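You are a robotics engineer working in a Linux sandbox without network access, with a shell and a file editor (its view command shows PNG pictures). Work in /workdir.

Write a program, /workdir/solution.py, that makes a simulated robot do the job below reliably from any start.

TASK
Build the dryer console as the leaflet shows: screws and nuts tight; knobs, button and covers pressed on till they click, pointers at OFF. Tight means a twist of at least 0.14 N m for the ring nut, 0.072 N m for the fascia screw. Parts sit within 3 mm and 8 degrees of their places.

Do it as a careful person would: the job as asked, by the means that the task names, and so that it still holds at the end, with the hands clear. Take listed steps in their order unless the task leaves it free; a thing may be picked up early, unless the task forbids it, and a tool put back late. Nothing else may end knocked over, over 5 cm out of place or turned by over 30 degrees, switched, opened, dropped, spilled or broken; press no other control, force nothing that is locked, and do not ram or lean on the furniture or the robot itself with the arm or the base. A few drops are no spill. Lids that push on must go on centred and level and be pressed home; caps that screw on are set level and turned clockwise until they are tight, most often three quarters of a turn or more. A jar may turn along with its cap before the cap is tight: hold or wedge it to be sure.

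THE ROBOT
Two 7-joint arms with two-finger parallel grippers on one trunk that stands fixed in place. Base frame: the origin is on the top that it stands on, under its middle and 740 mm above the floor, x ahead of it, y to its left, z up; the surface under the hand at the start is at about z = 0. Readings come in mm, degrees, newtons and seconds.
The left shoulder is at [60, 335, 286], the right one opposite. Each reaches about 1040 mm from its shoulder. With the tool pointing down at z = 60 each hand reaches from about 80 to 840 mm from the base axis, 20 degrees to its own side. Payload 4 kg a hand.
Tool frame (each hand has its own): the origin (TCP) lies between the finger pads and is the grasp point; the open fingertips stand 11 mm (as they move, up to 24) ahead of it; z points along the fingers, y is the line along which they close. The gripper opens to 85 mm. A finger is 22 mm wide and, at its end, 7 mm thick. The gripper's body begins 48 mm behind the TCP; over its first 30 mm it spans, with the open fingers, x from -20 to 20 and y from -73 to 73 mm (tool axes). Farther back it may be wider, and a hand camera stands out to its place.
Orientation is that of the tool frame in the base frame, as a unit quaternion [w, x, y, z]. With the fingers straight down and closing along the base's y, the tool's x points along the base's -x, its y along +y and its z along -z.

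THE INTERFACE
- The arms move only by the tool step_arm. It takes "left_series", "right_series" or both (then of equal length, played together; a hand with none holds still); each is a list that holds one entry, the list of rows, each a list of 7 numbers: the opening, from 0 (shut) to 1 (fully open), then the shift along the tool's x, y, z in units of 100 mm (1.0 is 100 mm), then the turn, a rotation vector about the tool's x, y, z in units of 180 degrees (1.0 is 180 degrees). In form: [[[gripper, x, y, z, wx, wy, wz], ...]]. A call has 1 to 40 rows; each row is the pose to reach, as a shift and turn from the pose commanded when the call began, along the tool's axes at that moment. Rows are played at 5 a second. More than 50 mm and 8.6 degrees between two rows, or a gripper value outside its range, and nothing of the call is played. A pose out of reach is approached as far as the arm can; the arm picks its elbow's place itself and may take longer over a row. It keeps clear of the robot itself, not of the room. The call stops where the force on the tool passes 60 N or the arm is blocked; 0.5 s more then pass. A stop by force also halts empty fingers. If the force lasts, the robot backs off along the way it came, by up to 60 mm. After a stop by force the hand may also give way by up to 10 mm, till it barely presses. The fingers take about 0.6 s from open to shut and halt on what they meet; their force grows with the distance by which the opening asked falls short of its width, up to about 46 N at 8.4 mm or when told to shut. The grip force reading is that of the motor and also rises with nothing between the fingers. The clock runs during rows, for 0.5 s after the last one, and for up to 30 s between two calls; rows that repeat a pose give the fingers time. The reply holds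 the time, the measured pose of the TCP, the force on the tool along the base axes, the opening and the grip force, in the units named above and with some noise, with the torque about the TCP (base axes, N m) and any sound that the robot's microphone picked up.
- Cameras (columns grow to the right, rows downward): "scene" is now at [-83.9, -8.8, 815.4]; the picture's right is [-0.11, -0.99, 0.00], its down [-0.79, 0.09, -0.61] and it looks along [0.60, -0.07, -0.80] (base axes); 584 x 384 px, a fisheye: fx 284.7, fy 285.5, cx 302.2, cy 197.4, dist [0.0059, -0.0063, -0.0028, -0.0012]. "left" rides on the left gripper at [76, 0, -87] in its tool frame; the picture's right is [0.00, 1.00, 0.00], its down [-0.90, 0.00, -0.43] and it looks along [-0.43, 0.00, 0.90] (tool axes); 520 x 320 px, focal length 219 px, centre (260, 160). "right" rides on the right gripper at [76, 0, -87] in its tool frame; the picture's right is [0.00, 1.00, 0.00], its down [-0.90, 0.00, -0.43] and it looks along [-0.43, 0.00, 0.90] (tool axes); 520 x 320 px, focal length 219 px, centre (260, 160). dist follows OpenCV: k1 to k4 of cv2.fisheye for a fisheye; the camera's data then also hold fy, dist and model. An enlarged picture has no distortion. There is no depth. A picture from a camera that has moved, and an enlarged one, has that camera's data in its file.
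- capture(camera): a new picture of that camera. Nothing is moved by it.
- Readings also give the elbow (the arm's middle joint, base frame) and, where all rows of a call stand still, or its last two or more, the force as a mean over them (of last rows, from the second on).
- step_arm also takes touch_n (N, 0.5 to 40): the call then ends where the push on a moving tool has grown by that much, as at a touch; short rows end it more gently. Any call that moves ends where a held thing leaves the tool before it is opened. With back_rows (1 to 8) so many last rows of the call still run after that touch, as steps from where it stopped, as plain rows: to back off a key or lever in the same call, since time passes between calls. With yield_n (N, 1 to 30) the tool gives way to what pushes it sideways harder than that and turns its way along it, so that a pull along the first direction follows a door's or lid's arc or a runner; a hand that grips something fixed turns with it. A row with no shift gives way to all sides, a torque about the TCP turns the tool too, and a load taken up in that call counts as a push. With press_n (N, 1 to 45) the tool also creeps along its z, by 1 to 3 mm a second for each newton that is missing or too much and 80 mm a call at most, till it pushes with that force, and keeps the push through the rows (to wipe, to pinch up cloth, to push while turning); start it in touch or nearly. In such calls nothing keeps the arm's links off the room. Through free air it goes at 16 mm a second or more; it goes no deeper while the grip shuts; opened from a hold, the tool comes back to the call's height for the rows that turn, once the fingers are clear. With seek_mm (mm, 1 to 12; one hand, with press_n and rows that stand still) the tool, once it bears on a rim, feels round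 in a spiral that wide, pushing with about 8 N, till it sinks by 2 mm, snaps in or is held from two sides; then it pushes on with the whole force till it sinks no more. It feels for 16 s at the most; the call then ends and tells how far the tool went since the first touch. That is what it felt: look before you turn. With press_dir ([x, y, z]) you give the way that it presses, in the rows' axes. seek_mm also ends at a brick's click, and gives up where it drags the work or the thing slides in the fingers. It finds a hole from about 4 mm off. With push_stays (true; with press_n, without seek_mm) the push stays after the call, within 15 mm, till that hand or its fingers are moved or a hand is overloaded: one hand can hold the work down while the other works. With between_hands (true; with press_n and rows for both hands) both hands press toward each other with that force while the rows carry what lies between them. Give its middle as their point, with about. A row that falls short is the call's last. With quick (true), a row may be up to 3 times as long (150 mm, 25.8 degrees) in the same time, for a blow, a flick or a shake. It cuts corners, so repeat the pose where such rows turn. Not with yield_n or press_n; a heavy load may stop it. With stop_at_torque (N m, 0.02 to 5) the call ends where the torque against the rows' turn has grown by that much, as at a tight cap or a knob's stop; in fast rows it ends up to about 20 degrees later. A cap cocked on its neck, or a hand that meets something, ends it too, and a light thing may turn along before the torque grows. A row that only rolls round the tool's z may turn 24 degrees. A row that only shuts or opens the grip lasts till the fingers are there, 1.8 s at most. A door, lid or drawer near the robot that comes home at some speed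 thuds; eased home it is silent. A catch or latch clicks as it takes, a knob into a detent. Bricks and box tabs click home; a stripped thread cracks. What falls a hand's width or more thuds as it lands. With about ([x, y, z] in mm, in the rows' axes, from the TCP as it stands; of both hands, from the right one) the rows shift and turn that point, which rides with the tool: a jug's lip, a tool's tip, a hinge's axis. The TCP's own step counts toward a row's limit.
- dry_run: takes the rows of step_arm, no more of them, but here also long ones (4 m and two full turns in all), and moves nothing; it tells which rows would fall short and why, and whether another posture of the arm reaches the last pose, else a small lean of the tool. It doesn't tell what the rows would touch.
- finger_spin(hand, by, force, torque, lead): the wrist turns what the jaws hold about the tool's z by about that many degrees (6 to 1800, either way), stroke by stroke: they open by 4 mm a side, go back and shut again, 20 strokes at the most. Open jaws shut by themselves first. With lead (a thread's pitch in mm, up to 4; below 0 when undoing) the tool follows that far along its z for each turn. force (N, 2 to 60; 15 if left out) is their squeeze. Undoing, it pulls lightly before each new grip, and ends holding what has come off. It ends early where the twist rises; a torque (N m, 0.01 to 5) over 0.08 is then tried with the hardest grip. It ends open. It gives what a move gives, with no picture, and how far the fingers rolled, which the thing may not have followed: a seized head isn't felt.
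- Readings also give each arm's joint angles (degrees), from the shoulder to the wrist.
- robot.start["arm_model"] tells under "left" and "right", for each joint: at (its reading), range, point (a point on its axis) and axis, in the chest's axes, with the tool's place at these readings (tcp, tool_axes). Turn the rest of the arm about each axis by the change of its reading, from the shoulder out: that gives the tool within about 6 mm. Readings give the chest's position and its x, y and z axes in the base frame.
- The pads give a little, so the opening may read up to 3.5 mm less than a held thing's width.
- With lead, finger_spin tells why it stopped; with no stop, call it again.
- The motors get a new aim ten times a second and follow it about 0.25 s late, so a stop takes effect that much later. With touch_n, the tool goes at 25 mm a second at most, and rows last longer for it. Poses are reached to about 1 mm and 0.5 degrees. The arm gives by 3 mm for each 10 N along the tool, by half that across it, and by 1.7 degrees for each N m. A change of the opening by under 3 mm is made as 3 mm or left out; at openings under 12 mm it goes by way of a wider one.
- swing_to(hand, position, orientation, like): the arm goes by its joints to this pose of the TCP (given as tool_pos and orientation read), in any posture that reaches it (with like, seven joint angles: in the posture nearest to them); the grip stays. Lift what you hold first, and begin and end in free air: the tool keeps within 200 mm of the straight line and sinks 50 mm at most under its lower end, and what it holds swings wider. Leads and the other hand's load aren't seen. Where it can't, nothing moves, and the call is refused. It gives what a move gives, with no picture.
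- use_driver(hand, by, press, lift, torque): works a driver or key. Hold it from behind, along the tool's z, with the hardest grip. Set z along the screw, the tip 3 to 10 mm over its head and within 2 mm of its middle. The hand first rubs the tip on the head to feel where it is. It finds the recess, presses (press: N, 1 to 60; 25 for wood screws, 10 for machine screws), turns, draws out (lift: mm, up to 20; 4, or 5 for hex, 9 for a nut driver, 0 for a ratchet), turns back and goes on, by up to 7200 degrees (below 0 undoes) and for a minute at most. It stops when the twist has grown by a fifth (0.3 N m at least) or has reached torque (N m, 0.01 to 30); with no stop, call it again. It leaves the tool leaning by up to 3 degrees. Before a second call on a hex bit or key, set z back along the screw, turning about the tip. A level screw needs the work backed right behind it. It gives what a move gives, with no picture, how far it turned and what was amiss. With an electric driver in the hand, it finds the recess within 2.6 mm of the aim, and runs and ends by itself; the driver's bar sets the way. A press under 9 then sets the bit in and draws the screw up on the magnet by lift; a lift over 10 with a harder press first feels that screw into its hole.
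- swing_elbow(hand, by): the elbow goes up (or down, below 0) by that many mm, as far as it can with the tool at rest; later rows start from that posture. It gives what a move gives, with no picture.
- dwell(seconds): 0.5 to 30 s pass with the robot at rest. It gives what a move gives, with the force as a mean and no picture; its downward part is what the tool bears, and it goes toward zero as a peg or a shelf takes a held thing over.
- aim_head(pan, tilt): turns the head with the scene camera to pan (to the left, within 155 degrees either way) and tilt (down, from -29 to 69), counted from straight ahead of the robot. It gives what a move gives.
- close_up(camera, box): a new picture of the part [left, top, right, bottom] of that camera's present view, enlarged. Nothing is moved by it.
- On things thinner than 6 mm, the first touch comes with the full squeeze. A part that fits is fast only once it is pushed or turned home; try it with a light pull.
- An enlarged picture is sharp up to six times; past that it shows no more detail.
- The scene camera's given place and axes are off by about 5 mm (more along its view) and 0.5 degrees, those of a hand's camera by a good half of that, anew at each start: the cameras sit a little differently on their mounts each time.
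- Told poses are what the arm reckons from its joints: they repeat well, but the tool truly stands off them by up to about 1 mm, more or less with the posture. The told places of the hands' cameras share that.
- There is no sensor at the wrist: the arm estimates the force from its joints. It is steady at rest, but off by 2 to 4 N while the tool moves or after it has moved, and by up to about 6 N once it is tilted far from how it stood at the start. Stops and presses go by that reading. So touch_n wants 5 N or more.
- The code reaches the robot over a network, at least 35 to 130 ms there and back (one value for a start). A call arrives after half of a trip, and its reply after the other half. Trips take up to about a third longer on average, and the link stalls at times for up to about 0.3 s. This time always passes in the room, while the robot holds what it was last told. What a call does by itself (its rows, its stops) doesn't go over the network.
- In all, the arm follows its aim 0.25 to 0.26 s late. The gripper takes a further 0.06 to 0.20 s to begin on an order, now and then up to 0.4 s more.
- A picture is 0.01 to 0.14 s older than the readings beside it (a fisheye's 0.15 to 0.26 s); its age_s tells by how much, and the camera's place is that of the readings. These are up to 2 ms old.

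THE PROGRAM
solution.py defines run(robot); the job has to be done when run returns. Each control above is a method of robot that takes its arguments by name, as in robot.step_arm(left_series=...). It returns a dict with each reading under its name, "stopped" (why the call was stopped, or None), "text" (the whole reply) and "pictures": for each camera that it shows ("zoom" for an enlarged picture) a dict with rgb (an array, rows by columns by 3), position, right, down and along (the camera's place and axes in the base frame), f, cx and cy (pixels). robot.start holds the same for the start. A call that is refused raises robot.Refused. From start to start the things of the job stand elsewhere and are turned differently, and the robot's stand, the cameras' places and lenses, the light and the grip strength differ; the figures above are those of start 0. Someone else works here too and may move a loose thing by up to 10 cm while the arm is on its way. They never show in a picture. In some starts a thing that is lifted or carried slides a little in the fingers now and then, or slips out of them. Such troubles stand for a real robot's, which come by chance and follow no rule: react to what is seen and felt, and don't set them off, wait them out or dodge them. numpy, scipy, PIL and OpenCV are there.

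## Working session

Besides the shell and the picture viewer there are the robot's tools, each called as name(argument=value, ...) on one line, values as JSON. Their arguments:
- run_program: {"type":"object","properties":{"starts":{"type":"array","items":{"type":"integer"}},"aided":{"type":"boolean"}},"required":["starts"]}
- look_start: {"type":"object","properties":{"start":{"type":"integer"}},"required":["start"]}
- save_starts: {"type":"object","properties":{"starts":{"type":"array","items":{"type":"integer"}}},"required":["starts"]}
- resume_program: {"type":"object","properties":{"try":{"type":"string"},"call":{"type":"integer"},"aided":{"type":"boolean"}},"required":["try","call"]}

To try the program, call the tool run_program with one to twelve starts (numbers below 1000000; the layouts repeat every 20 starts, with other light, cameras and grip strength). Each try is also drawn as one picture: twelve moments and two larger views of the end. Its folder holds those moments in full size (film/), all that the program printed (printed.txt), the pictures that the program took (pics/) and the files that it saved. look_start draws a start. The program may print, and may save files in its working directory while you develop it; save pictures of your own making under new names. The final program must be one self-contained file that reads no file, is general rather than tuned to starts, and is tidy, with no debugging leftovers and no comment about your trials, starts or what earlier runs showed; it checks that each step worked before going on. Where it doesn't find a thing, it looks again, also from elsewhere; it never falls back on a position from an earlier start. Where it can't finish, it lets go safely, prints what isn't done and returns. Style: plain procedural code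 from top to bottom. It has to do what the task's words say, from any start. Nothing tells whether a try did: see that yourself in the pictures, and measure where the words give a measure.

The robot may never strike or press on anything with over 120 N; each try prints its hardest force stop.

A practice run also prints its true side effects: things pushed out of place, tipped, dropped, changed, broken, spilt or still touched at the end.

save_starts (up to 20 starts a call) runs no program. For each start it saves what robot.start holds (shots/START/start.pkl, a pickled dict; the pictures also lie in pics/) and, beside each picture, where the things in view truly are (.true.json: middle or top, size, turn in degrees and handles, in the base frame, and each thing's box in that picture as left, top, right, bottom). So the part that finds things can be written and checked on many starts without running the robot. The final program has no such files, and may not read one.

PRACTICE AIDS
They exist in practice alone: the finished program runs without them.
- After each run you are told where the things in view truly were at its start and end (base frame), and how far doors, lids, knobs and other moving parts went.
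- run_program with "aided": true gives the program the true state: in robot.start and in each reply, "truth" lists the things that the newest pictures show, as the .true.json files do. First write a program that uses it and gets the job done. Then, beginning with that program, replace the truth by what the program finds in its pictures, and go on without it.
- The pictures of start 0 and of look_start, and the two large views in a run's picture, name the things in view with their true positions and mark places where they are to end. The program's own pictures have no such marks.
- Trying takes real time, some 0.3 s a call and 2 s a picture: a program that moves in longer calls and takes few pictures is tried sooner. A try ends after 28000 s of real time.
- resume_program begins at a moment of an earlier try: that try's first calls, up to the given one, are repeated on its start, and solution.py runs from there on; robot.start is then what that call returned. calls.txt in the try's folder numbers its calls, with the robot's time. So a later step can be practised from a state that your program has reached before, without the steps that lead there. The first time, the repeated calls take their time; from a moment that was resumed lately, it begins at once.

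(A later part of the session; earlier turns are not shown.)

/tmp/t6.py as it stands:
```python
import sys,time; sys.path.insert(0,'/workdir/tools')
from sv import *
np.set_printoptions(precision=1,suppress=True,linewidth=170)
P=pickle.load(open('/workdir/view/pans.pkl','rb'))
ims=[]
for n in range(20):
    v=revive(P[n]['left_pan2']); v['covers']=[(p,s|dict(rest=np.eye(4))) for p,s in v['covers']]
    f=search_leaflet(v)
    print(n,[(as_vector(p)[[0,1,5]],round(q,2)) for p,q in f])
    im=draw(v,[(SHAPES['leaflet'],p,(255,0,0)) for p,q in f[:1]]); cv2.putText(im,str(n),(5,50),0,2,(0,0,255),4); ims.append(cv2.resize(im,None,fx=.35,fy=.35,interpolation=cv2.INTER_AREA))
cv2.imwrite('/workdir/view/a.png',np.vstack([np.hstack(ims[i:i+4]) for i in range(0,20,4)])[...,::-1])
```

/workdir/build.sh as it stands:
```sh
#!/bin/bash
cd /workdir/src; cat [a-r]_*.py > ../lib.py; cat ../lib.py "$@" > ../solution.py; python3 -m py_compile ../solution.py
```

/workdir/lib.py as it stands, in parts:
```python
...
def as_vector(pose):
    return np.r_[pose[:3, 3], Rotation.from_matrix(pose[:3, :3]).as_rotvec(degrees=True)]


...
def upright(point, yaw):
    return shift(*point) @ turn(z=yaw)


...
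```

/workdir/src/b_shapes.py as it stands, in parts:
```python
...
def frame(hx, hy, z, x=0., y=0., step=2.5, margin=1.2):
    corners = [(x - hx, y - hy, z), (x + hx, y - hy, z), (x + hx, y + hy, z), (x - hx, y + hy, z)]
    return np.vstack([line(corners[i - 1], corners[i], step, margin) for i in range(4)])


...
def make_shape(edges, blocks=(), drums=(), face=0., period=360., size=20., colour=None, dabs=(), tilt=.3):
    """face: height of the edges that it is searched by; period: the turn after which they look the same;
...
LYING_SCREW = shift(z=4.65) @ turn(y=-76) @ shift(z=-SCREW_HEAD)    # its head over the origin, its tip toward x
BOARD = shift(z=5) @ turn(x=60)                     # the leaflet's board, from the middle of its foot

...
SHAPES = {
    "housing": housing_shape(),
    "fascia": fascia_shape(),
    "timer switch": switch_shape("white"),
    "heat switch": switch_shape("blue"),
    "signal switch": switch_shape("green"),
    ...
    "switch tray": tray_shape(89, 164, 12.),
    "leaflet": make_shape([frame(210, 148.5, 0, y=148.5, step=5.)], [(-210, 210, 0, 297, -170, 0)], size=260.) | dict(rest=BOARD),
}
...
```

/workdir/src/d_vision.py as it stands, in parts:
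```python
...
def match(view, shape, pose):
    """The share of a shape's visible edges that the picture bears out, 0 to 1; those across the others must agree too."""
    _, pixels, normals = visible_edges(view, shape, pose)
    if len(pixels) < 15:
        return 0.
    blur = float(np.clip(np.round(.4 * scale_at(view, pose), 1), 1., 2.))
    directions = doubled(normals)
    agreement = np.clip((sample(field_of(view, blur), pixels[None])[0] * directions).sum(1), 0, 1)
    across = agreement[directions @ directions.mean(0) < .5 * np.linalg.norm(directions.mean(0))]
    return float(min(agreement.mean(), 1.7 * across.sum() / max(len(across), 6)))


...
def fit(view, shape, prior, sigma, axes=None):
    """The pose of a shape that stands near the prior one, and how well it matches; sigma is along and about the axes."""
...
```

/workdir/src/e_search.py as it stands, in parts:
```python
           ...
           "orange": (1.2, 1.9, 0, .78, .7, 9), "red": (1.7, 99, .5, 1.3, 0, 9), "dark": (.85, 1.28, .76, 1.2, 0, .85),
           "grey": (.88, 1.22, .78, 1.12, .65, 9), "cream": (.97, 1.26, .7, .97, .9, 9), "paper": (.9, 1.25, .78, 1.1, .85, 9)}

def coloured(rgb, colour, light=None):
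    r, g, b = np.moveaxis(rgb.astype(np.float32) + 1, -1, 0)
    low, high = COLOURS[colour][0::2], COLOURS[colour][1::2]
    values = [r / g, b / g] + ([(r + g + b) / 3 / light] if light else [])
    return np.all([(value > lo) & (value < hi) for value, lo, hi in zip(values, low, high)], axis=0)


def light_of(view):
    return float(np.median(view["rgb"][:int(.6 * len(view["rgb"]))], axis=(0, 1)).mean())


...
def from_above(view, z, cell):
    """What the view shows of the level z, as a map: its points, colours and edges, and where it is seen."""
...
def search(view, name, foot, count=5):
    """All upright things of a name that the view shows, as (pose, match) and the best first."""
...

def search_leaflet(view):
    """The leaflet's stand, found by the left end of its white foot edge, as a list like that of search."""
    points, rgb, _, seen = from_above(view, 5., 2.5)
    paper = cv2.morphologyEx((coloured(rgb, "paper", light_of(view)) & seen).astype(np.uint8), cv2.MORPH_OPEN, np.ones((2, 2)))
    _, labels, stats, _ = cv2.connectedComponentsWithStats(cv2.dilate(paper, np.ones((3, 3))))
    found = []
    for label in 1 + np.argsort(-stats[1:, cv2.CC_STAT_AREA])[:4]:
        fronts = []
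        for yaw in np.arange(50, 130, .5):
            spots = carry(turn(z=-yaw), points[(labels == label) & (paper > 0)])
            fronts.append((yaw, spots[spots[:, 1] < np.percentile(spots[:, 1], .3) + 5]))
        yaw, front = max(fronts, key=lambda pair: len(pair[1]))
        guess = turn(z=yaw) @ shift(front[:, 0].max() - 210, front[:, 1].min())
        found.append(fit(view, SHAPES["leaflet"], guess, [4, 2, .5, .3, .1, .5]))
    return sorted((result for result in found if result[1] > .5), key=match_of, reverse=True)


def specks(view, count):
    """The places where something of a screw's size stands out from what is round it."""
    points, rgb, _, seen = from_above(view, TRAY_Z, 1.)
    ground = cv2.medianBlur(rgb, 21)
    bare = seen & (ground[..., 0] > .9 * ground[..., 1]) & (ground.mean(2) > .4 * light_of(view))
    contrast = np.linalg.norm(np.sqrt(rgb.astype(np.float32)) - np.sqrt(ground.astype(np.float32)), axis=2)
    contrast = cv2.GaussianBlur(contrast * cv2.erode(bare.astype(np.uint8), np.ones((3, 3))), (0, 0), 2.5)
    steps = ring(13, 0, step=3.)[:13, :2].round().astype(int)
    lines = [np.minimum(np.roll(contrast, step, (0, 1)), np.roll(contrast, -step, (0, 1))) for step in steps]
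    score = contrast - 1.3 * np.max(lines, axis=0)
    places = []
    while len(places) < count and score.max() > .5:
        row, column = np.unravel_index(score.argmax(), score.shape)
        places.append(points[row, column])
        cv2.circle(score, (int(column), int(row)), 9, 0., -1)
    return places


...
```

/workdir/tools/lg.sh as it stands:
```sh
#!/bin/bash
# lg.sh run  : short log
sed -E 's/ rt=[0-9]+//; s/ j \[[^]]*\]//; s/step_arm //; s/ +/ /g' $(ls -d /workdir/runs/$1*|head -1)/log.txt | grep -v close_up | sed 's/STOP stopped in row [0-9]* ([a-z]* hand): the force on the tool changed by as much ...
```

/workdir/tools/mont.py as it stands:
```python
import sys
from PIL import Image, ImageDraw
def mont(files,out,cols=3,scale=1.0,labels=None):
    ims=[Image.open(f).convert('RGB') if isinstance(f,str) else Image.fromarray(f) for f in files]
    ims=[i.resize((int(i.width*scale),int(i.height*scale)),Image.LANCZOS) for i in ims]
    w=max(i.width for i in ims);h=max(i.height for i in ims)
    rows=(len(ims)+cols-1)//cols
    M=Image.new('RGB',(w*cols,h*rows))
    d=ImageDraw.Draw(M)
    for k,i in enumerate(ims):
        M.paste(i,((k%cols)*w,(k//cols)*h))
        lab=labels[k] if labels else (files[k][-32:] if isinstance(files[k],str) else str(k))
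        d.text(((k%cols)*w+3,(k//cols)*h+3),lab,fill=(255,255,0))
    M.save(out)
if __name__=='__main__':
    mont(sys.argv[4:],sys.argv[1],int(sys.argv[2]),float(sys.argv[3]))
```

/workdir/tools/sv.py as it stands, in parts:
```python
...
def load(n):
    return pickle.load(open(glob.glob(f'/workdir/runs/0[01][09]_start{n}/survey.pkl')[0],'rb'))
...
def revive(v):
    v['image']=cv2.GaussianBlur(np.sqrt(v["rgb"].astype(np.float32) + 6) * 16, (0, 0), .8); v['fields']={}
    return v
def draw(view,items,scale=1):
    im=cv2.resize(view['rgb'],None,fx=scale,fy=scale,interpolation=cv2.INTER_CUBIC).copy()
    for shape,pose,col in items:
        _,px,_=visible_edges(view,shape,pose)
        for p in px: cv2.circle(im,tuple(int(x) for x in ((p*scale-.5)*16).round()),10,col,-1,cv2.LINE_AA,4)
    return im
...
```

View /workdir/view/a.png

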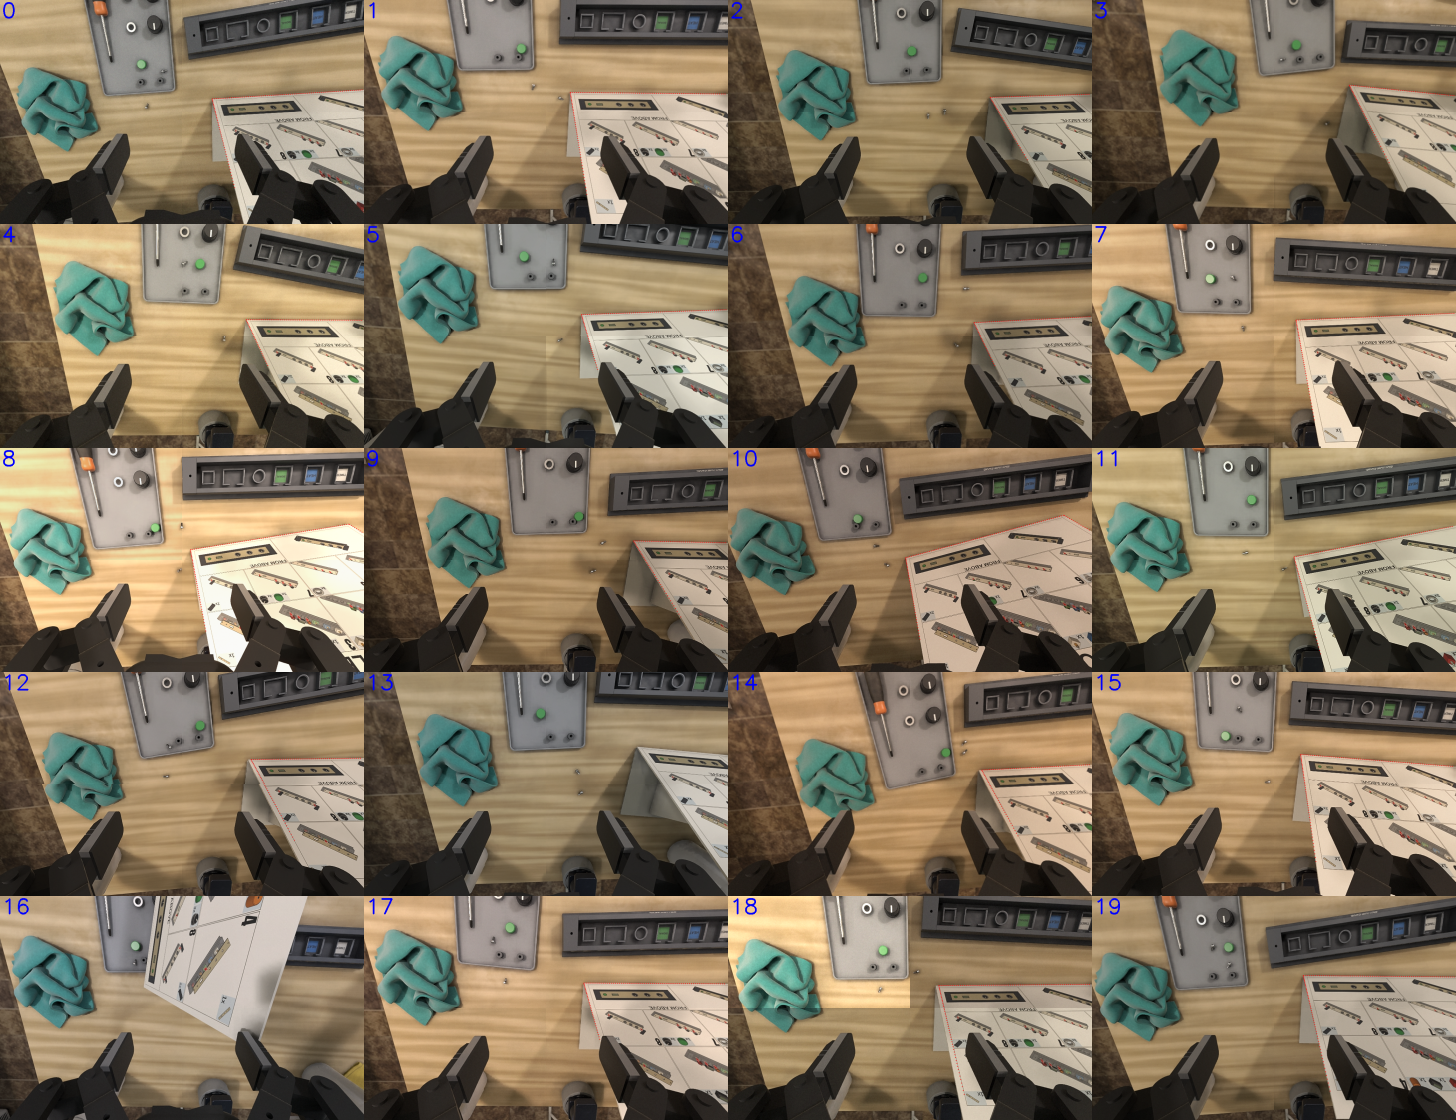

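```bash
cd /workdir && cat > /tmp/t7.py <<'E'
import sys,time; sys.path.insert(0,'/workdir/tools')
from sv import *
np.set_printoptions(precision=2,suppress=True,linewidth=170)
P=pickle.load(open('/workdir/view/pans.pkl','rb'))
for n in (0,5,8,9,10,11,13,18):
    v=revive(P[n]['left_pan2']); rgb=v['rgb'].astype(float)+1
    m=np.median(rgb[:int(.6*len(rgb))],axis=(0,1))
    reg=rgb[280:420,950:1035].reshape(-1,3); reg=reg[reg.sum(1)>np.percentile(reg.sum(1),60)]; p=np.median(reg,0)
    print(n,m,'b/g',round(m[2]/m[1],2),'b/r',round(m[2]/m[0],2),'| paper',p,round(p[2]/p[1],2),round(p[2]/p[0],2),'rel',round(p[2]/m[2],2),round(p.mean()/m.mean(),2))
E
python3 /tmp/t7.py
```

```text
0 [158. 145. 115.] b/g 0.79 b/r 0.73 | paper [218. 208. 191.] 0.92 0.88 rel 1.66 1.48
5 [157. 147. 115.] b/g 0.78 b/r 0.73 | paper [234. 229. 212.] 0.93 0.91 rel 1.84 1.61
8 [212. 190. 146.] b/g 0.77 b/r 0.69 | paper [251. 251. 242.] 0.96 0.96 rel 1.66 1.36
9 [136. 124.  96.] b/g 0.77 b/r 0.71 | paper [204. 184. 164.] 0.89 0.8 rel 1.71 1.55
10 [142. 121.  92.] b/g 0.76 b/r 0.65 | paper [211. 186. 163.] 0.88 0.77 rel 1.77 1.58
11 [156. 149. 114.] b/g 0.77 b/r 0.73 | paper [219. 212. 187.] 0.88 0.85 rel 1.64 1.47
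13 [129. 126. 104.] b/g 0.83 b/r 0.81 | paper [209. 203. 193.] 0.95 0.92 rel 1.86 1.69
18 [157. 142. 111.] b/g 0.78 b/r 0.71 | paper [217. 204. 183.] 0.9 0.84 rel 1.65 1.47
```

```bash
cd /workdir && python3 - <<'E'
p='src/e_search.py'; s=open(p).read()
s=s.replace("""    paper = cv2.morphologyEx((coloured(rgb, "paper", light_of(view)) & seen).astype(np.uint8), cv2.MORPH_OPEN, np.ones((2, 2)))
""","""    paper = (rgb[..., 2] > 1.35 * np.median(rgb[..., 2][seen])) & seen
    paper = cv2.morphologyEx(paper.astype(np.uint8), cv2.MORPH_OPEN, np.ones((2, 2)))
""")
s=s.replace(""", "paper": (.9, 1.25, .78, 1.1, .85, 9)}""","}")
open(p,'w').write(s)
E
./build.sh; python3 /tmp/t6.py; (python3 /tmp/t5.py 0 1 2 3 4 > /tmp/o0.txt 2>&1 &) ; python3 /tmp/t5.py 5 6 7 8 9; cat /tmp/o0.txt
```

```text
0 [(array([ 339.1, -188.9,   94. ]), 0.87)]
1 [(array([ 335.2, -182.1,   89.2]), 0.9)]
2 [(array([ 332.5, -331.5,   92.8]), 0.78)]
3 [(array([ 340.1, -305.1,   84.1]), 0.85)]
4 [(array([ 336.6, -278.2,   89.6]), 0.83)]
5 [(array([ 358.3, -202.4,   92.3]), 0.87)]
6 [(array([ 337.8, -287.3,   92.8]), 0.88)]
7 [(array([ 341.2, -162.8,   92.7]), 0.87)]
8 [(array([ 351.8, -132. ,   99.2]), 0.86)]
9 []
10 [(array([347.4, -92.8, 105.4]), 0.9)]
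11 [(array([ 339.2, -162.9,  101.1]), 0.88)]
12 [(array([ 356.2, -283.9,   92.3]), 0.66)]
13 []
14 [(array([ 339. , -302.2,   93. ]), 0.88)]
15 [(array([ 350. , -178.7,   85.6]), 0.87)]
16 []
17 [(array([ 352.2, -209.5,   89.5]), 0.87)]
18 [(array([ 304.8, -197.5,   91.5]), 0.53)]
19 [(array([ 371.8, -187.8,   89.1]), 0.86)]
5 34s ['hous86', 'swit88', 'knob90', 'leaf92'] timer s:0.67/88 heat sw:0.62/89 signal :0.68/88 buzzer:0.77 time di:0.73/88 start s:0.72 fascia:0.80/81 ring nu:0.84,0.87 start b:0.65 control:0.73/91,0.75/91 end cov:0.66,0.68,0.49
6 33s ['hous92', 'swit91', 'knob89', 'leaf93'] timer s:0.64/91 heat sw:0.60/90 signal :0.64/91 buzzer:0.73 time di:0.76/91 start s:0.72 fascia:0.79/97 ring nu:0.85,0.87,0.79 start b:0.55,0.69 control:0.66/90,0.70/89,0.64/89 end cov:0.57,0.69,0.77,0.47,0.45
7 33s ['hous87', 'swit93', 'knob89', 'leaf93'] timer s:0.67/93 heat sw:0.66/93 signal :0.65/94 buzzer:0.76 time di:0.73/93 start s:0.67 fascia:0.79/96 ring nu:0.67,0.75,0.72 start b:0.70 control:0.73/87,0.79/87,0.74/88 end cov:0.72,0.46,0.68,0.46
8 34s ['hous91', 'swit93', 'knob95', 'leaf99'] timer s:0.74/93 heat sw:0.63/92 signal :0.67/93 buzzer:0.79 time di:0.75/93 start s:0.70 fascia:0.82/92 ring nu:0.72,0.69,0.75 start b:0.73 control:0.75/95,0.77/93,0.73/94 end cov:0.61,0.72,0.51
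9 34s ['hous93', 'swit92', 'knob92'] timer s:0.64/92 heat sw:0.62/-179 signal :0.63/92 buzzer:0.74 time di:0.67/92 start s:0.72 fascia:0.78/96,0.49/-84 ring nu:0.86,0.88,0.77 start b:0.62 control:0.69/93,0.74/93,0.66/93 end cov:0.71,0.64,0.50
0 35s ['hous99', 'swit96', 'knob95', 'leaf94'] timer s:0.64/96 heat sw:0.67/96 signal :0.64/96 buzzer:0.75 time di:0.50/9,0.79/96 start s:0.68 fascia:0.82/93 ring nu:0.72,0.78,0.79 start b:0.71 control:0.77/93,0.80/94,0.69/94 end cov:0.72,0.83,0.47
1 33s ['hous89', 'swit90', 'knob91', 'leaf89'] timer s:0.66/90 heat sw:0.62/90 signal :0.66/90 buzzer:0.77 time di:0.68/90 start s:0.71 fascia:0.74/80 ring nu:0.72,0.74,0.75 start b:0.61 control:0.68/90,0.79/89,0.83/90 end cov:0.72,0.69
2 33s ['hous83', 'swit88', 'knob92', 'leaf93'] timer s:0.66/89 heat sw:0.59/88 signal :0.66/89 buzzer:0.72 time di:0.68/89 start s:0.74 fascia:0.76/88 ring nu:0.70,0.82,0.77 start b:0.63 control:0.68/93,0.73/94,0.66/92 end cov:0.51,0.57,0.66,0.74,0.51
3 33s ['hous88', 'swit89', 'knob96', 'leaf84'] timer s:0.61/90 heat sw:0.60/179 signal :0.67/89 buzzer:0.73 time di:0.70/90 start s:0.68 fascia:0.46/-99,0.80/80 ring nu:0.78,0.79,0.79 start b:0.68 control:0.74/97,0.61/95,0.65/97 end cov:0.64,0.67,0.68,0.45
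4 33s ['hous81', 'swit90', 'knob88', 'leaf90'] timer s:0.60/91 heat sw:0.60/90 signal :0.64/90 buzzer:0.74 time di:0.68/91 start s:0.74 fascia:0.74/98 ring nu:0.81,0.86,0.83 start b:0.67 control:0.66/90,0.75/88,0.62/89 end cov:0.59,0.69,0.75,0.53
```

```bash
cd /workdir && python3 - <<'E'
p='src/e_search.py'; s=open(p).read()
a=s.index('def search_leaflet'); b=s.index('def specks')
s=s[:a]+'''def search_leaflet(view):
    """The leaflet's stand, found by the left corner of its white foot, as a list like that of search."""
    points, rgb, _, seen = from_above(view, 5., 2.5)
    paper = (rgb[..., 2] > 1.35 * np.median(rgb[..., 2][seen])) & seen
    _, labels, stats, _ = cv2.connectedComponentsWithStats(cv2.morphologyEx(paper.astype(np.uint8), cv2.MORPH_OPEN, np.ones((2, 2))))
    found = []
    for label in 1 + np.argsort(-stats[1:, cv2.CC_STAT_AREA])[:5]:
        spots = points[labels == label]
        corner = spots[(spots @ [1, .6, 0]).argmax()] * [1, 1, 0]
        for yaw in range(70, 111, 10):
            found.append(fit(view, SHAPES["leaflet"], upright(corner, yaw), [4, 4, .5, .3, .1, 4]))
    return sorted((result for result in found if result[1] > .6), key=match_of, reverse=True)


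'''+s[b:]
open(p,'w').write(s)
p='src/b_shapes.py'; s=open(p).read()
s=s.replace("make_shape([frame(210, 148.5, 0, y=148.5, step=5.)], [(-210, 210, 0, 297, -170, 0)], size=260.)","make_shape([frame(210, 148.5, 0, -210, 148.5, 5.)], [(-420, 0, 0, 297, -170, 0)], size=400.)")
s=s.replace("# the leaflet's board, from the middle of its foot","# the leaflet's board, from the left end of its foot")
open(p,'w').write(s)
E
./build.sh; time python3 /tmp/t6.py | cut -c1-150
```

```text
0 [(array([320.8,  19.5,  93.6]), 0.9), (array([318.2,  18.9,  94.4]), 0.89), (array([324.5,  20.7,  94. ]), 0.87), (array([324.5,  20.6,  94. ]), 0.8
1 [(array([338.1,  27.9,  89.2]), 0.9), (array([338.1,  27.9,  89.2]), 0.9), (array([338.2,  35.7,  89.2]), 0.87), (array([334.1,  35. ,  90. ]), 0.71
2 [(array([ 322.8, -113.5,   91.5]), 0.89), (array([ 326.8, -110.6,   91.5]), 0.87), (array([ 326.8, -110.6,   91.5]), 0.87), (array([ 326.8, -110.6, 
3 [(array([ 360.7, -104.5,   84.1]), 0.89), (array([361.6, -96.3,  84.1]), 0.85), (array([361.6, -96.3,  84.1]), 0.85), (array([361.6, -96.3,  84.1]),
4 [(array([337.8, -76.4,  89.6]), 0.88), (array([337.9, -68.2,  89.6]), 0.83), (array([337.9, -68.2,  89.6]), 0.83)]
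5 [(array([344.4,   5.4,  92.3]), 0.9), (array([349.7,   7.3,  92.3]), 0.87), (array([349.7,   7.3,  92.3]), 0.87), (array([349.7,   7.3,  92.3]), 0.8
6 [(array([327.7, -77.6,  92.8]), 0.88), (array([327.7, -77.6,  92.7]), 0.88), (array([321.7, -72.6,  92.7]), 0.87), (array([327.4, -69.5,  92.8]), 0.
7 [(array([328. ,  38.1,  92.6]), 0.93), (array([327.7,  46.1,  92.7]), 0.89), (array([331.5,  47. ,  92.7]), 0.87), (array([331.5,  47. ,  92.7]), 0.
8 [(array([ 176.7, -301. ,   99.2]), 0.86), (array([ 176.7, -301. ,   99.1]), 0.86), (array([ 176.7, -301.1,   99.2]), 0.86), (array([318.2,  75.2,  9
9 [(array([ 339. , -134.5,   88.4]), 0.9), (array([ 342.4, -131.9,   89. ]), 0.88), (array([ 334.1, -134.6,   92.1]), 0.7)]
10 [(array([291.6, 109.7, 105.4]), 0.9), (array([291.6, 109.7, 105.4]), 0.9), (array([293.9, 101.8, 105.4]), 0.82), (array([ 196. , -241.5,   76.2]), 
11 [(array([296.2,  33.8, 100.7]), 0.96), (array([ 334.2, -170.1,  101.1]), 0.91), (array([ 334.2, -170.1,  101.1]), 0.91), (array([ 334.2, -170.1,  1
12 [(array([353.6, -80.7,  90.7]), 0.88), (array([350.5, -74.8,  90.2]), 0.85), (array([350.5, -74.8,  90.2]), 0.84)]
13 []
14 [(array([321.5, -96.8,  93.7]), 0.91), (array([321.5, -96.8,  93.7]), 0.91), (array([327.9, -92.5,  93. ]), 0.88), (array([327.5, -84.1,  93. ]), 0
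15 [(array([365.6,  22.7,  85.6]), 0.91), (array([366.2,  30.7,  85.6]), 0.87), (array([366.2,  30.7,  85.6]), 0.87), (array([366.2,  30.7,  85.6]), 0
16 []
17 [(array([351. ,  -0.7,  89.1]), 0.88), (array([354.2,   0.5,  89.5]), 0.87), (array([354.2,   0.5,  89.5]), 0.87)]
18 [(array([ 274. , -123.7,   90. ]), 0.78), (array([ 274. , -123.7,   90. ]), 0.78), (array([277.3,  15.8,  89.5]), 0.77), (array([277.4,  15.8,  89.
19 [(array([371.9,  21.1,  88.8]), 0.86), (array([375.1,  22.1,  89.1]), 0.86), (array([375.1,  22.1,  89.1]), 0.86)]
real	0m23.048s
user	0m23.135s
sys	0m0.963s
```

```bash
cd /workdir && cat > /tmp/t7.py <<'E'
import sys,time; sys.path.insert(0,'/workdir/tools')
from sv import *
np.set_printoptions(precision=2,suppress=True,linewidth=170)
P=pickle.load(open('/workdir/view/pans.pkl','rb'))
v=revive(P[13]['left_pan2']); v['covers']=[(p,s|dict(rest=np.eye(4))) for p,s in v['covers']]
points, rgb, _, seen = from_above(v, 5., 2.5)
paper = (rgb[..., 2] > 1.35 * np.median(rgb[..., 2][seen])) & seen
spots=points[paper]; spots=spots[spots[:,1]<-100]; spots=spots[spots[:,0]<400]; c=spots[(spots@[1,.6,0]).argmax()]*[1,1,0]; print(c)
R=[fit(v,SHAPES['leaflet'],upright(c,y),[4,4,.5,.3,.1,4]) for y in range(70,111,10)]
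for p,q in R: print(as_vector(p),q)
im=draw(v,[(SHAPES['leaflet'],p,(255,0,0)) for p,q in R[1:2]])
cv2.imwrite('/workdir/view/a.png',im[...,::-1])
E
python3 /tmp/t7.py
```

```text
[ 385.   -140.15    0.  ]
[ 386.31 -136.3    -0.04    0.54    0.32   83.12] 0.0
[ 385.72 -136.85   -0.03    0.08    0.06   84.46] 0.0
[ 385.72 -136.85   -0.03    0.08    0.07   84.46] 0.0
[ 385.71 -136.86   -0.03    0.08    0.08   84.46] 0.0
[ 386.15 -130.7    -0.08    0.04    0.05  119.59] 0.18209646194723536
```

View /workdir/view/a.png

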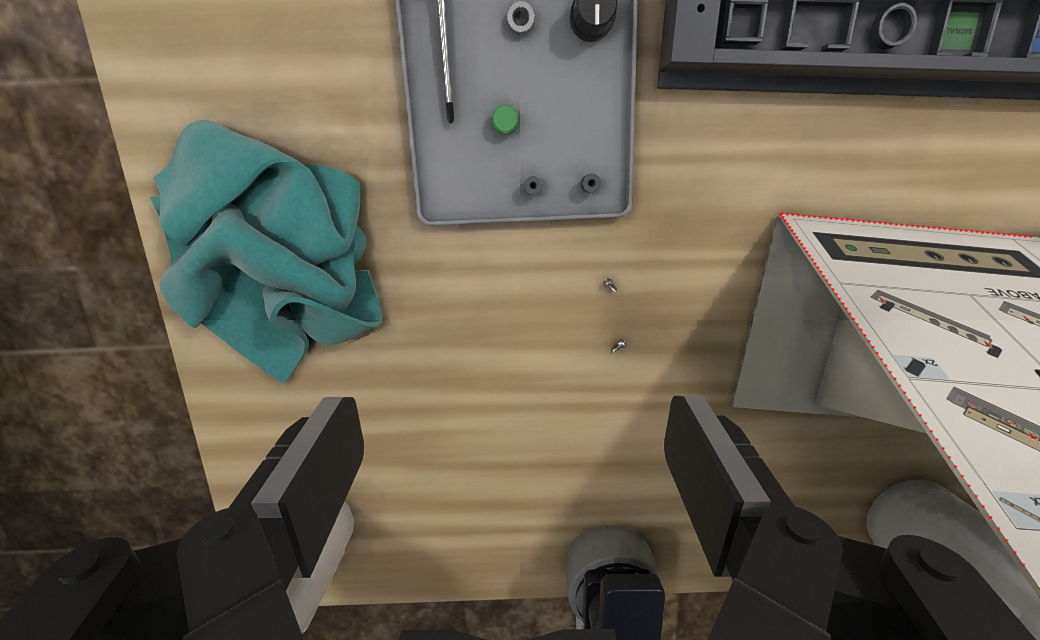

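```bash
cd /workdir && python3 - <<'E'
p='src/d_vision.py'; s=open(p).read()
s=s.replace("""    across = agreement[directions @ directions.mean(0) < .5 * np.linalg.norm(directions.mean(0))]
""","""    alike = directions[::4] @ directions.T
    across = agreement[alike[(alike > .9).sum(1).argmax()] < .5]
""")
open(p,'w').write(s)
p='src/e_search.py'; s=open(p).read()
s=s.replace("""    return sorted((result for result in found if result[1] > .6), key=match_of, reverse=True)
""","""    return sorted((result for result in found if result[1] > .75), key=lambda result: -result[0][:3, 3] @ [1, .6, 0])
""")
s=s.replace('''"""The leaflet's stand, found by the left corner of its white foot, as a list like that of search."""''','''"""The leaflet's stand, found by the left corner of its white foot; the outermost fit comes first."""''')
open(p,'w').write(s)
E
./build.sh; time python3 /tmp/t6.py | cut -c1-90
```

```text
0 [(array([324.5,  20.7,  94. ]), 0.87), (array([324.5,  20.6,  94. ]), 0.87), (array([320
1 [(array([338.2,  35.7,  89.2]), 0.87), (array([338.1,  27.9,  89.2]), 0.9), (array([338.
2 [(array([ 326.8, -110.6,   91.5]), 0.87), (array([ 326.8, -110.6,   91.5]), 0.87), (arra
3 [(array([361.6, -96.3,  84.1]), 0.85), (array([361.6, -96.3,  84.1]), 0.85), (array([361
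4 [(array([337.9, -68.2,  89.6]), 0.83), (array([337.9, -68.2,  89.6]), 0.83), (array([337
5 [(array([349.7,   7.3,  92.3]), 0.87), (array([349.7,   7.3,  92.3]), 0.87), (array([349
6 [(array([327.4, -69.5,  92.8]), 0.86), (array([327.7, -77.6,  92.7]), 0.88), (array([327
7 [(array([331.5,  47. ,  92.7]), 0.87), (array([331.5,  47. ,  92.7]), 0.87), (array([327
8 [(array([318.2,  75.2,  99.2]), 0.86), (array([318.2,  75.2,  99.2]), 0.86), (array([318
9 [(array([ 342.4, -131.9,   89. ]), 0.88), (array([ 339. , -134.5,   88.4]), 0.9), (array
10 [(array([291.6, 109.7, 105.4]), 0.9), (array([291.6, 109.7, 105.4]), 0.9), (array([293.
11 [(array([298.6,  43.1, 101.1]), 0.88), (array([298.6,  43.1, 101.1]), 0.88), (array([29
12 [(array([350.5, -74.8,  90.2]), 0.85), (array([350.5, -74.8,  90.2]), 0.84), (array([35
13 [(array([ 385.7, -136.8,   84.5]), 0.92), (array([ 385.7, -136.8,   84.5]), 0.92), (arr
14 [(array([327.5, -84.1,  93. ]), 0.88), (array([327.9, -92.5,  93. ]), 0.88), (array([32
15 [(array([366.2,  30.7,  85.6]), 0.87), (array([366.2,  30.7,  85.6]), 0.87), (array([36
16 []
17 [(array([354.2,   0.5,  89.5]), 0.87), (array([354.2,   0.5,  89.5]), 0.87), (array([35
18 [(array([277.4,  15.8,  89.5]), 0.77), (array([277.4,  15.8,  89.5]), 0.77), (array([27
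19 [(array([375.1,  22.1,  89.1]), 0.86), (array([375.1,  22.1,  89.1]), 0.86), (array([37
real	0m23.986s
user	0m24.128s
sys	0m1.002s
```

```bash
cd /workdir && df -h . | tail -1; du -sh runs; nproc; tools/lg.sh 011 170 | sed -n 1,40p; tools/lg.sh 021 260 | tail -22; cat runs/021_start0/calls.txt | tail -8 | cut -c1-300
```

```text
/dev/vda        252G  2.5G   79G   4% /
795M	runs
2
1 t=8.1 swing_to l [500.0, 329.9, 280.1] F [-1.3, 1.5, -0.2] w 85.1 0.0 
3 t=9.5 l 2 [500.1, 329.9, 279.9] F [-1.3, 1.5, 0.0] w 29.7 0.1 
5 t=18.0 swing_to r [519.6, -329.8, 310.1] F [0.0, 1.0, -1.7] w 85.1 0.1 
7 t=19.6 r 2 [519.6, -329.8, 310.1] F [0.3, 1.5, -2.3] w 30.8 0.0 
9 t=21.4 r 1 [519.6, -329.8, 310.0] F [0.3, 1.3, -2.3] w 84.8 0.0 
14 t=29.5 r 6 [580.6, -540.6, 230.3] F [-0.1, -1.3, -1.0] w 84.8 0.0 
19 t=39.0 r 5 [636.3, -506.2, 87.7] F [1.2, -2.3, -0.2] w 50.1 0.0 
 fit v001 timer switch q=0.73 pose [ 635.4 -506.42 5.11 0.08 0.06 96.27] d [-0.48 0.33 1.11 0.09 -0.02 0.2 ]
21 t=39.9 r 1 [636.2, -506.1, 64.8] F [-0.2, -0.9, 0.0] w 50.1 0.1 
22 t=41.3 r 1 {'touch_n': 10} [634.9, -506.5, 41.2] F [0.8, -0.4, -1.7] w 50.1 0.1 
23 t=43.2 r 1 [635.0, -506.4, 42.0] F [1.1, -0.6, -1.4] w 33.9 45.3 
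width 33.9
24 t=46.3 r 9 [532.5, -285.9, 83.8] F [0.1, -0.3, 1.0] w 33.9 45.3 
26 t=47.5 r 2 [531.2, -285.6, 54.5] F [1.0, -1.5, -1.2] w 33.9 45.8 
27 t=48.4 r 1 [531.5, -286.7, 55.8] F [-0.2, -3.2, -1.0] w 33.9 46.4 
28 t=49.9 r 1 [530.8, -285.6, 55.7] F [0.9, -2.7, -1.2] w 33.9 46.1 
29 t=51.0 r 1 {'touch_n': 8} [531.2, -286.3, 43.1] F [-0.4, 0.8, 5.3] w 33.9 45.8 
depth [-0.24 0.12 0.11 0.02 -0.45 -0.27] right joints allow a turn about the tool's z of: [230.0, -230.0]
chest position: [-0.0, -0.1, 285.8]
chest axes: [[1.0, 0.0, 0.0001], [0.0, 1.0, 0.0], [-0.0001, 0.0, 1.0]]
head pan, tilt: [-6.6, 52.8]
30 t=52.6 r 2 [531.1, -286.3, 42.9] F [2.2, 1.0, 0.4] w 42.8 0.1 
31 t=53.6 r 2 [530.5, -286.4, 86.5] F [3.1, 0.4, -1.0] w 42.8 0.2 
33 t=56.1 r 8 [564.7, -514.3, 86.7] F [0.3, 0.2, -1.2] w 49.6 0.1 
 fit v002 heat switch q=0.72 pose [ 563.83 -514.03 4.52 0.06 0.01 96.19] d [-0.12 0.25 0.52 0.04 -0.03 0.46]
35 t=57.0 r 1 [563.7, -513.3, 64.2] F [-0.7, -1.7, 0.3] w 49.6 0.1 
36 t=58.5 r 1 {'touch_n': 10} [564.0, -513.8, 42.2] F [-0.1, -2.4, 1.6] w 49.6 0.1 
37 t=59.6 r 1 [564.0, -514.4, 43.5] F [0.0, -2.1, -0.7] w 33.9 45.5 
width 33.9
38 t=62.3 r 10 [520.1, -212.5, 83.7] F [0.2, 1.0, -1.6] w 33.9 45.8 
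40 t=63.5 r 2 [520.3, -214.6, 57.8] F [-0.2, -0.1, -0.4] w 33.9 45.9 
41 t=64.3 r 1 [521.3, -213.7, 57.9] F [-0.1, 0.4, -0.4] w 33.9 45.5 
42 t=65.0 r 1 [520.8, -213.6, 57.6] F [0.1, -0.3, 0.3] w 33.9 45.8 
43 t=66.5 r 1 {'touch_n': 8} [519.9, -214.3, 44.7] F [-0.5, -1.4, 1.0] w 33.9 45.9 TOUCH
depth [-0.86 0.45 0.14 -0.24 -0.18 -0.03] 
44 t=67.7 r 2 [520.0, -214.3, 44.7] F [0.2, -1.2, 0.8] w 42.8 0.0 
45 t=68.6 r 2 [520.0, -213.7, 89.8] F [1.0, -0.5, 0.2] w 42.8 0.1 
47 t=72.1 r 10 [707.6, -497.6, 89.2] F [2.3, -0.3, -1.0] w 49.6 0.1 
 fit v003 signal switch q=0.70 pose [ 706.99 -498.01 4.55 0. 0.02 96.08] d [-0.17 0.48 0.55 0.02 0.01 -0.57]
49 t=73.8 r 1 [706.7, -498.5, 63.5] F [1.9, -1.4, 0.3] w 49.6 0.0 
8 t=211.2 r 12 [553.4, -338.8, 78.9] F [-0.5, -2.1, -1.2] w 8.7 45.9 
 fit v002 fascia screw q=0.69 pose [ 555.29 -338.28 49.16 -0.77 -0.89 101.25] d [ 0.02 -0.8 0.57 -0.88 0.01 -0. ]
held [ 1.72 -0.02 29.7 ] [-0.01 0. -1. ]
 fit v002 fascia q=0.86 pose [ 513.1 -129.8 33.49 0. 0.06 101. ] d [ 0.4 0.18 0.5 0.09 0.03 -0.13]
10 t=212.1 r 1 [551.4, -337.8, 70.5] F [-0.1, -1.8, 0.0] w 8.7 46.2 
11 t=213.3 r 1 {'touch_n': 6} [551.3, -339.1, 62.7] F [-3.7, -2.5, 1.2] w 8.7 45.6 TOUCH
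tip [-213.18 1.07 32.38]
12 t=286.8 finger_spin r {'by': 1080, 'force': 15, 'torque': 0.09, 'lead': 0.8} [552.9, -339.1, 62.5] F [2.2, -3.4, -1.0] w 14.3 0.1 fingers rolled:940.0 strokes:6
tip [-211.85 2.15 32.2 ]
 fit v003 fascia screw q=0.75 pose [ 551.26 -338.59 32.88 0.17 0.6 -119.08] d [ 0.45 0.07 0.07 0.16 0.28 -0. ]
screw [-212.24 2.39 32.27]
14 t=359.5 finger_spin r {'by': 1080, 'force': 15, 'torque': 0.09, 'lead': 0.8} [552.3, -339.6, 62.8] F [-1.0, -3.0, -0.7] w 14.3 0.1 fingers rolled:546.0 strokes:7
tip [-213.22 -0.22 32.5 ]
 fit v004 fascia screw q=0.71 pose [ 554.35 -338.72 31.46 0.25 -0.52 103.55] d [ 0.24 -0.39 -1.66 0.38 -0.1 0. ]
screw [-212.95 -0.61 30.85]
16 t=434.3 finger_spin r {'by': 1080, 'force': 15, 'torque': 0.09, 'lead': 0.8} [552.8, -339.1, 62.6] F [0.2, -2.5, -0.6] w 14.3 0.1 STOP the twist at the wrist rose to the torque asked for fingers rolled:583.0 strokes:9
tip [-214.54 0.15 32.3 ]
 fit v005 fascia screw q=0.70 pose [ 554.29 -340.52 30.15 -0.14 -0.31 34.71] d [ 0.25 -0.28 -2.76 0.24 0.14 -0. ]
screw [-214.71 -0.22 29.54]
18 t=435.3 r 1 [552.8, -339.0, 93.1] F [0.7, -1.3, 0.9] w 14.3 0.0 
 fit v006 fascia screw q=0.53 pose [ 552.99 -338.16 28.45 -0.63 -0.86 101. ] d [-0.14 0.61 -0.15 -0.97 -0.08 -0. ]
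screw [-212.14 0.61 27.85]
152 286.8 s finger_spin
153 286.9 s close_up
154 359.5 s finger_spin
155 359.6 s close_up
156 434.3 s finger_spin
157 434.4 s close_up
158 435.3 s step_arm
159 435.3 s close_up
```

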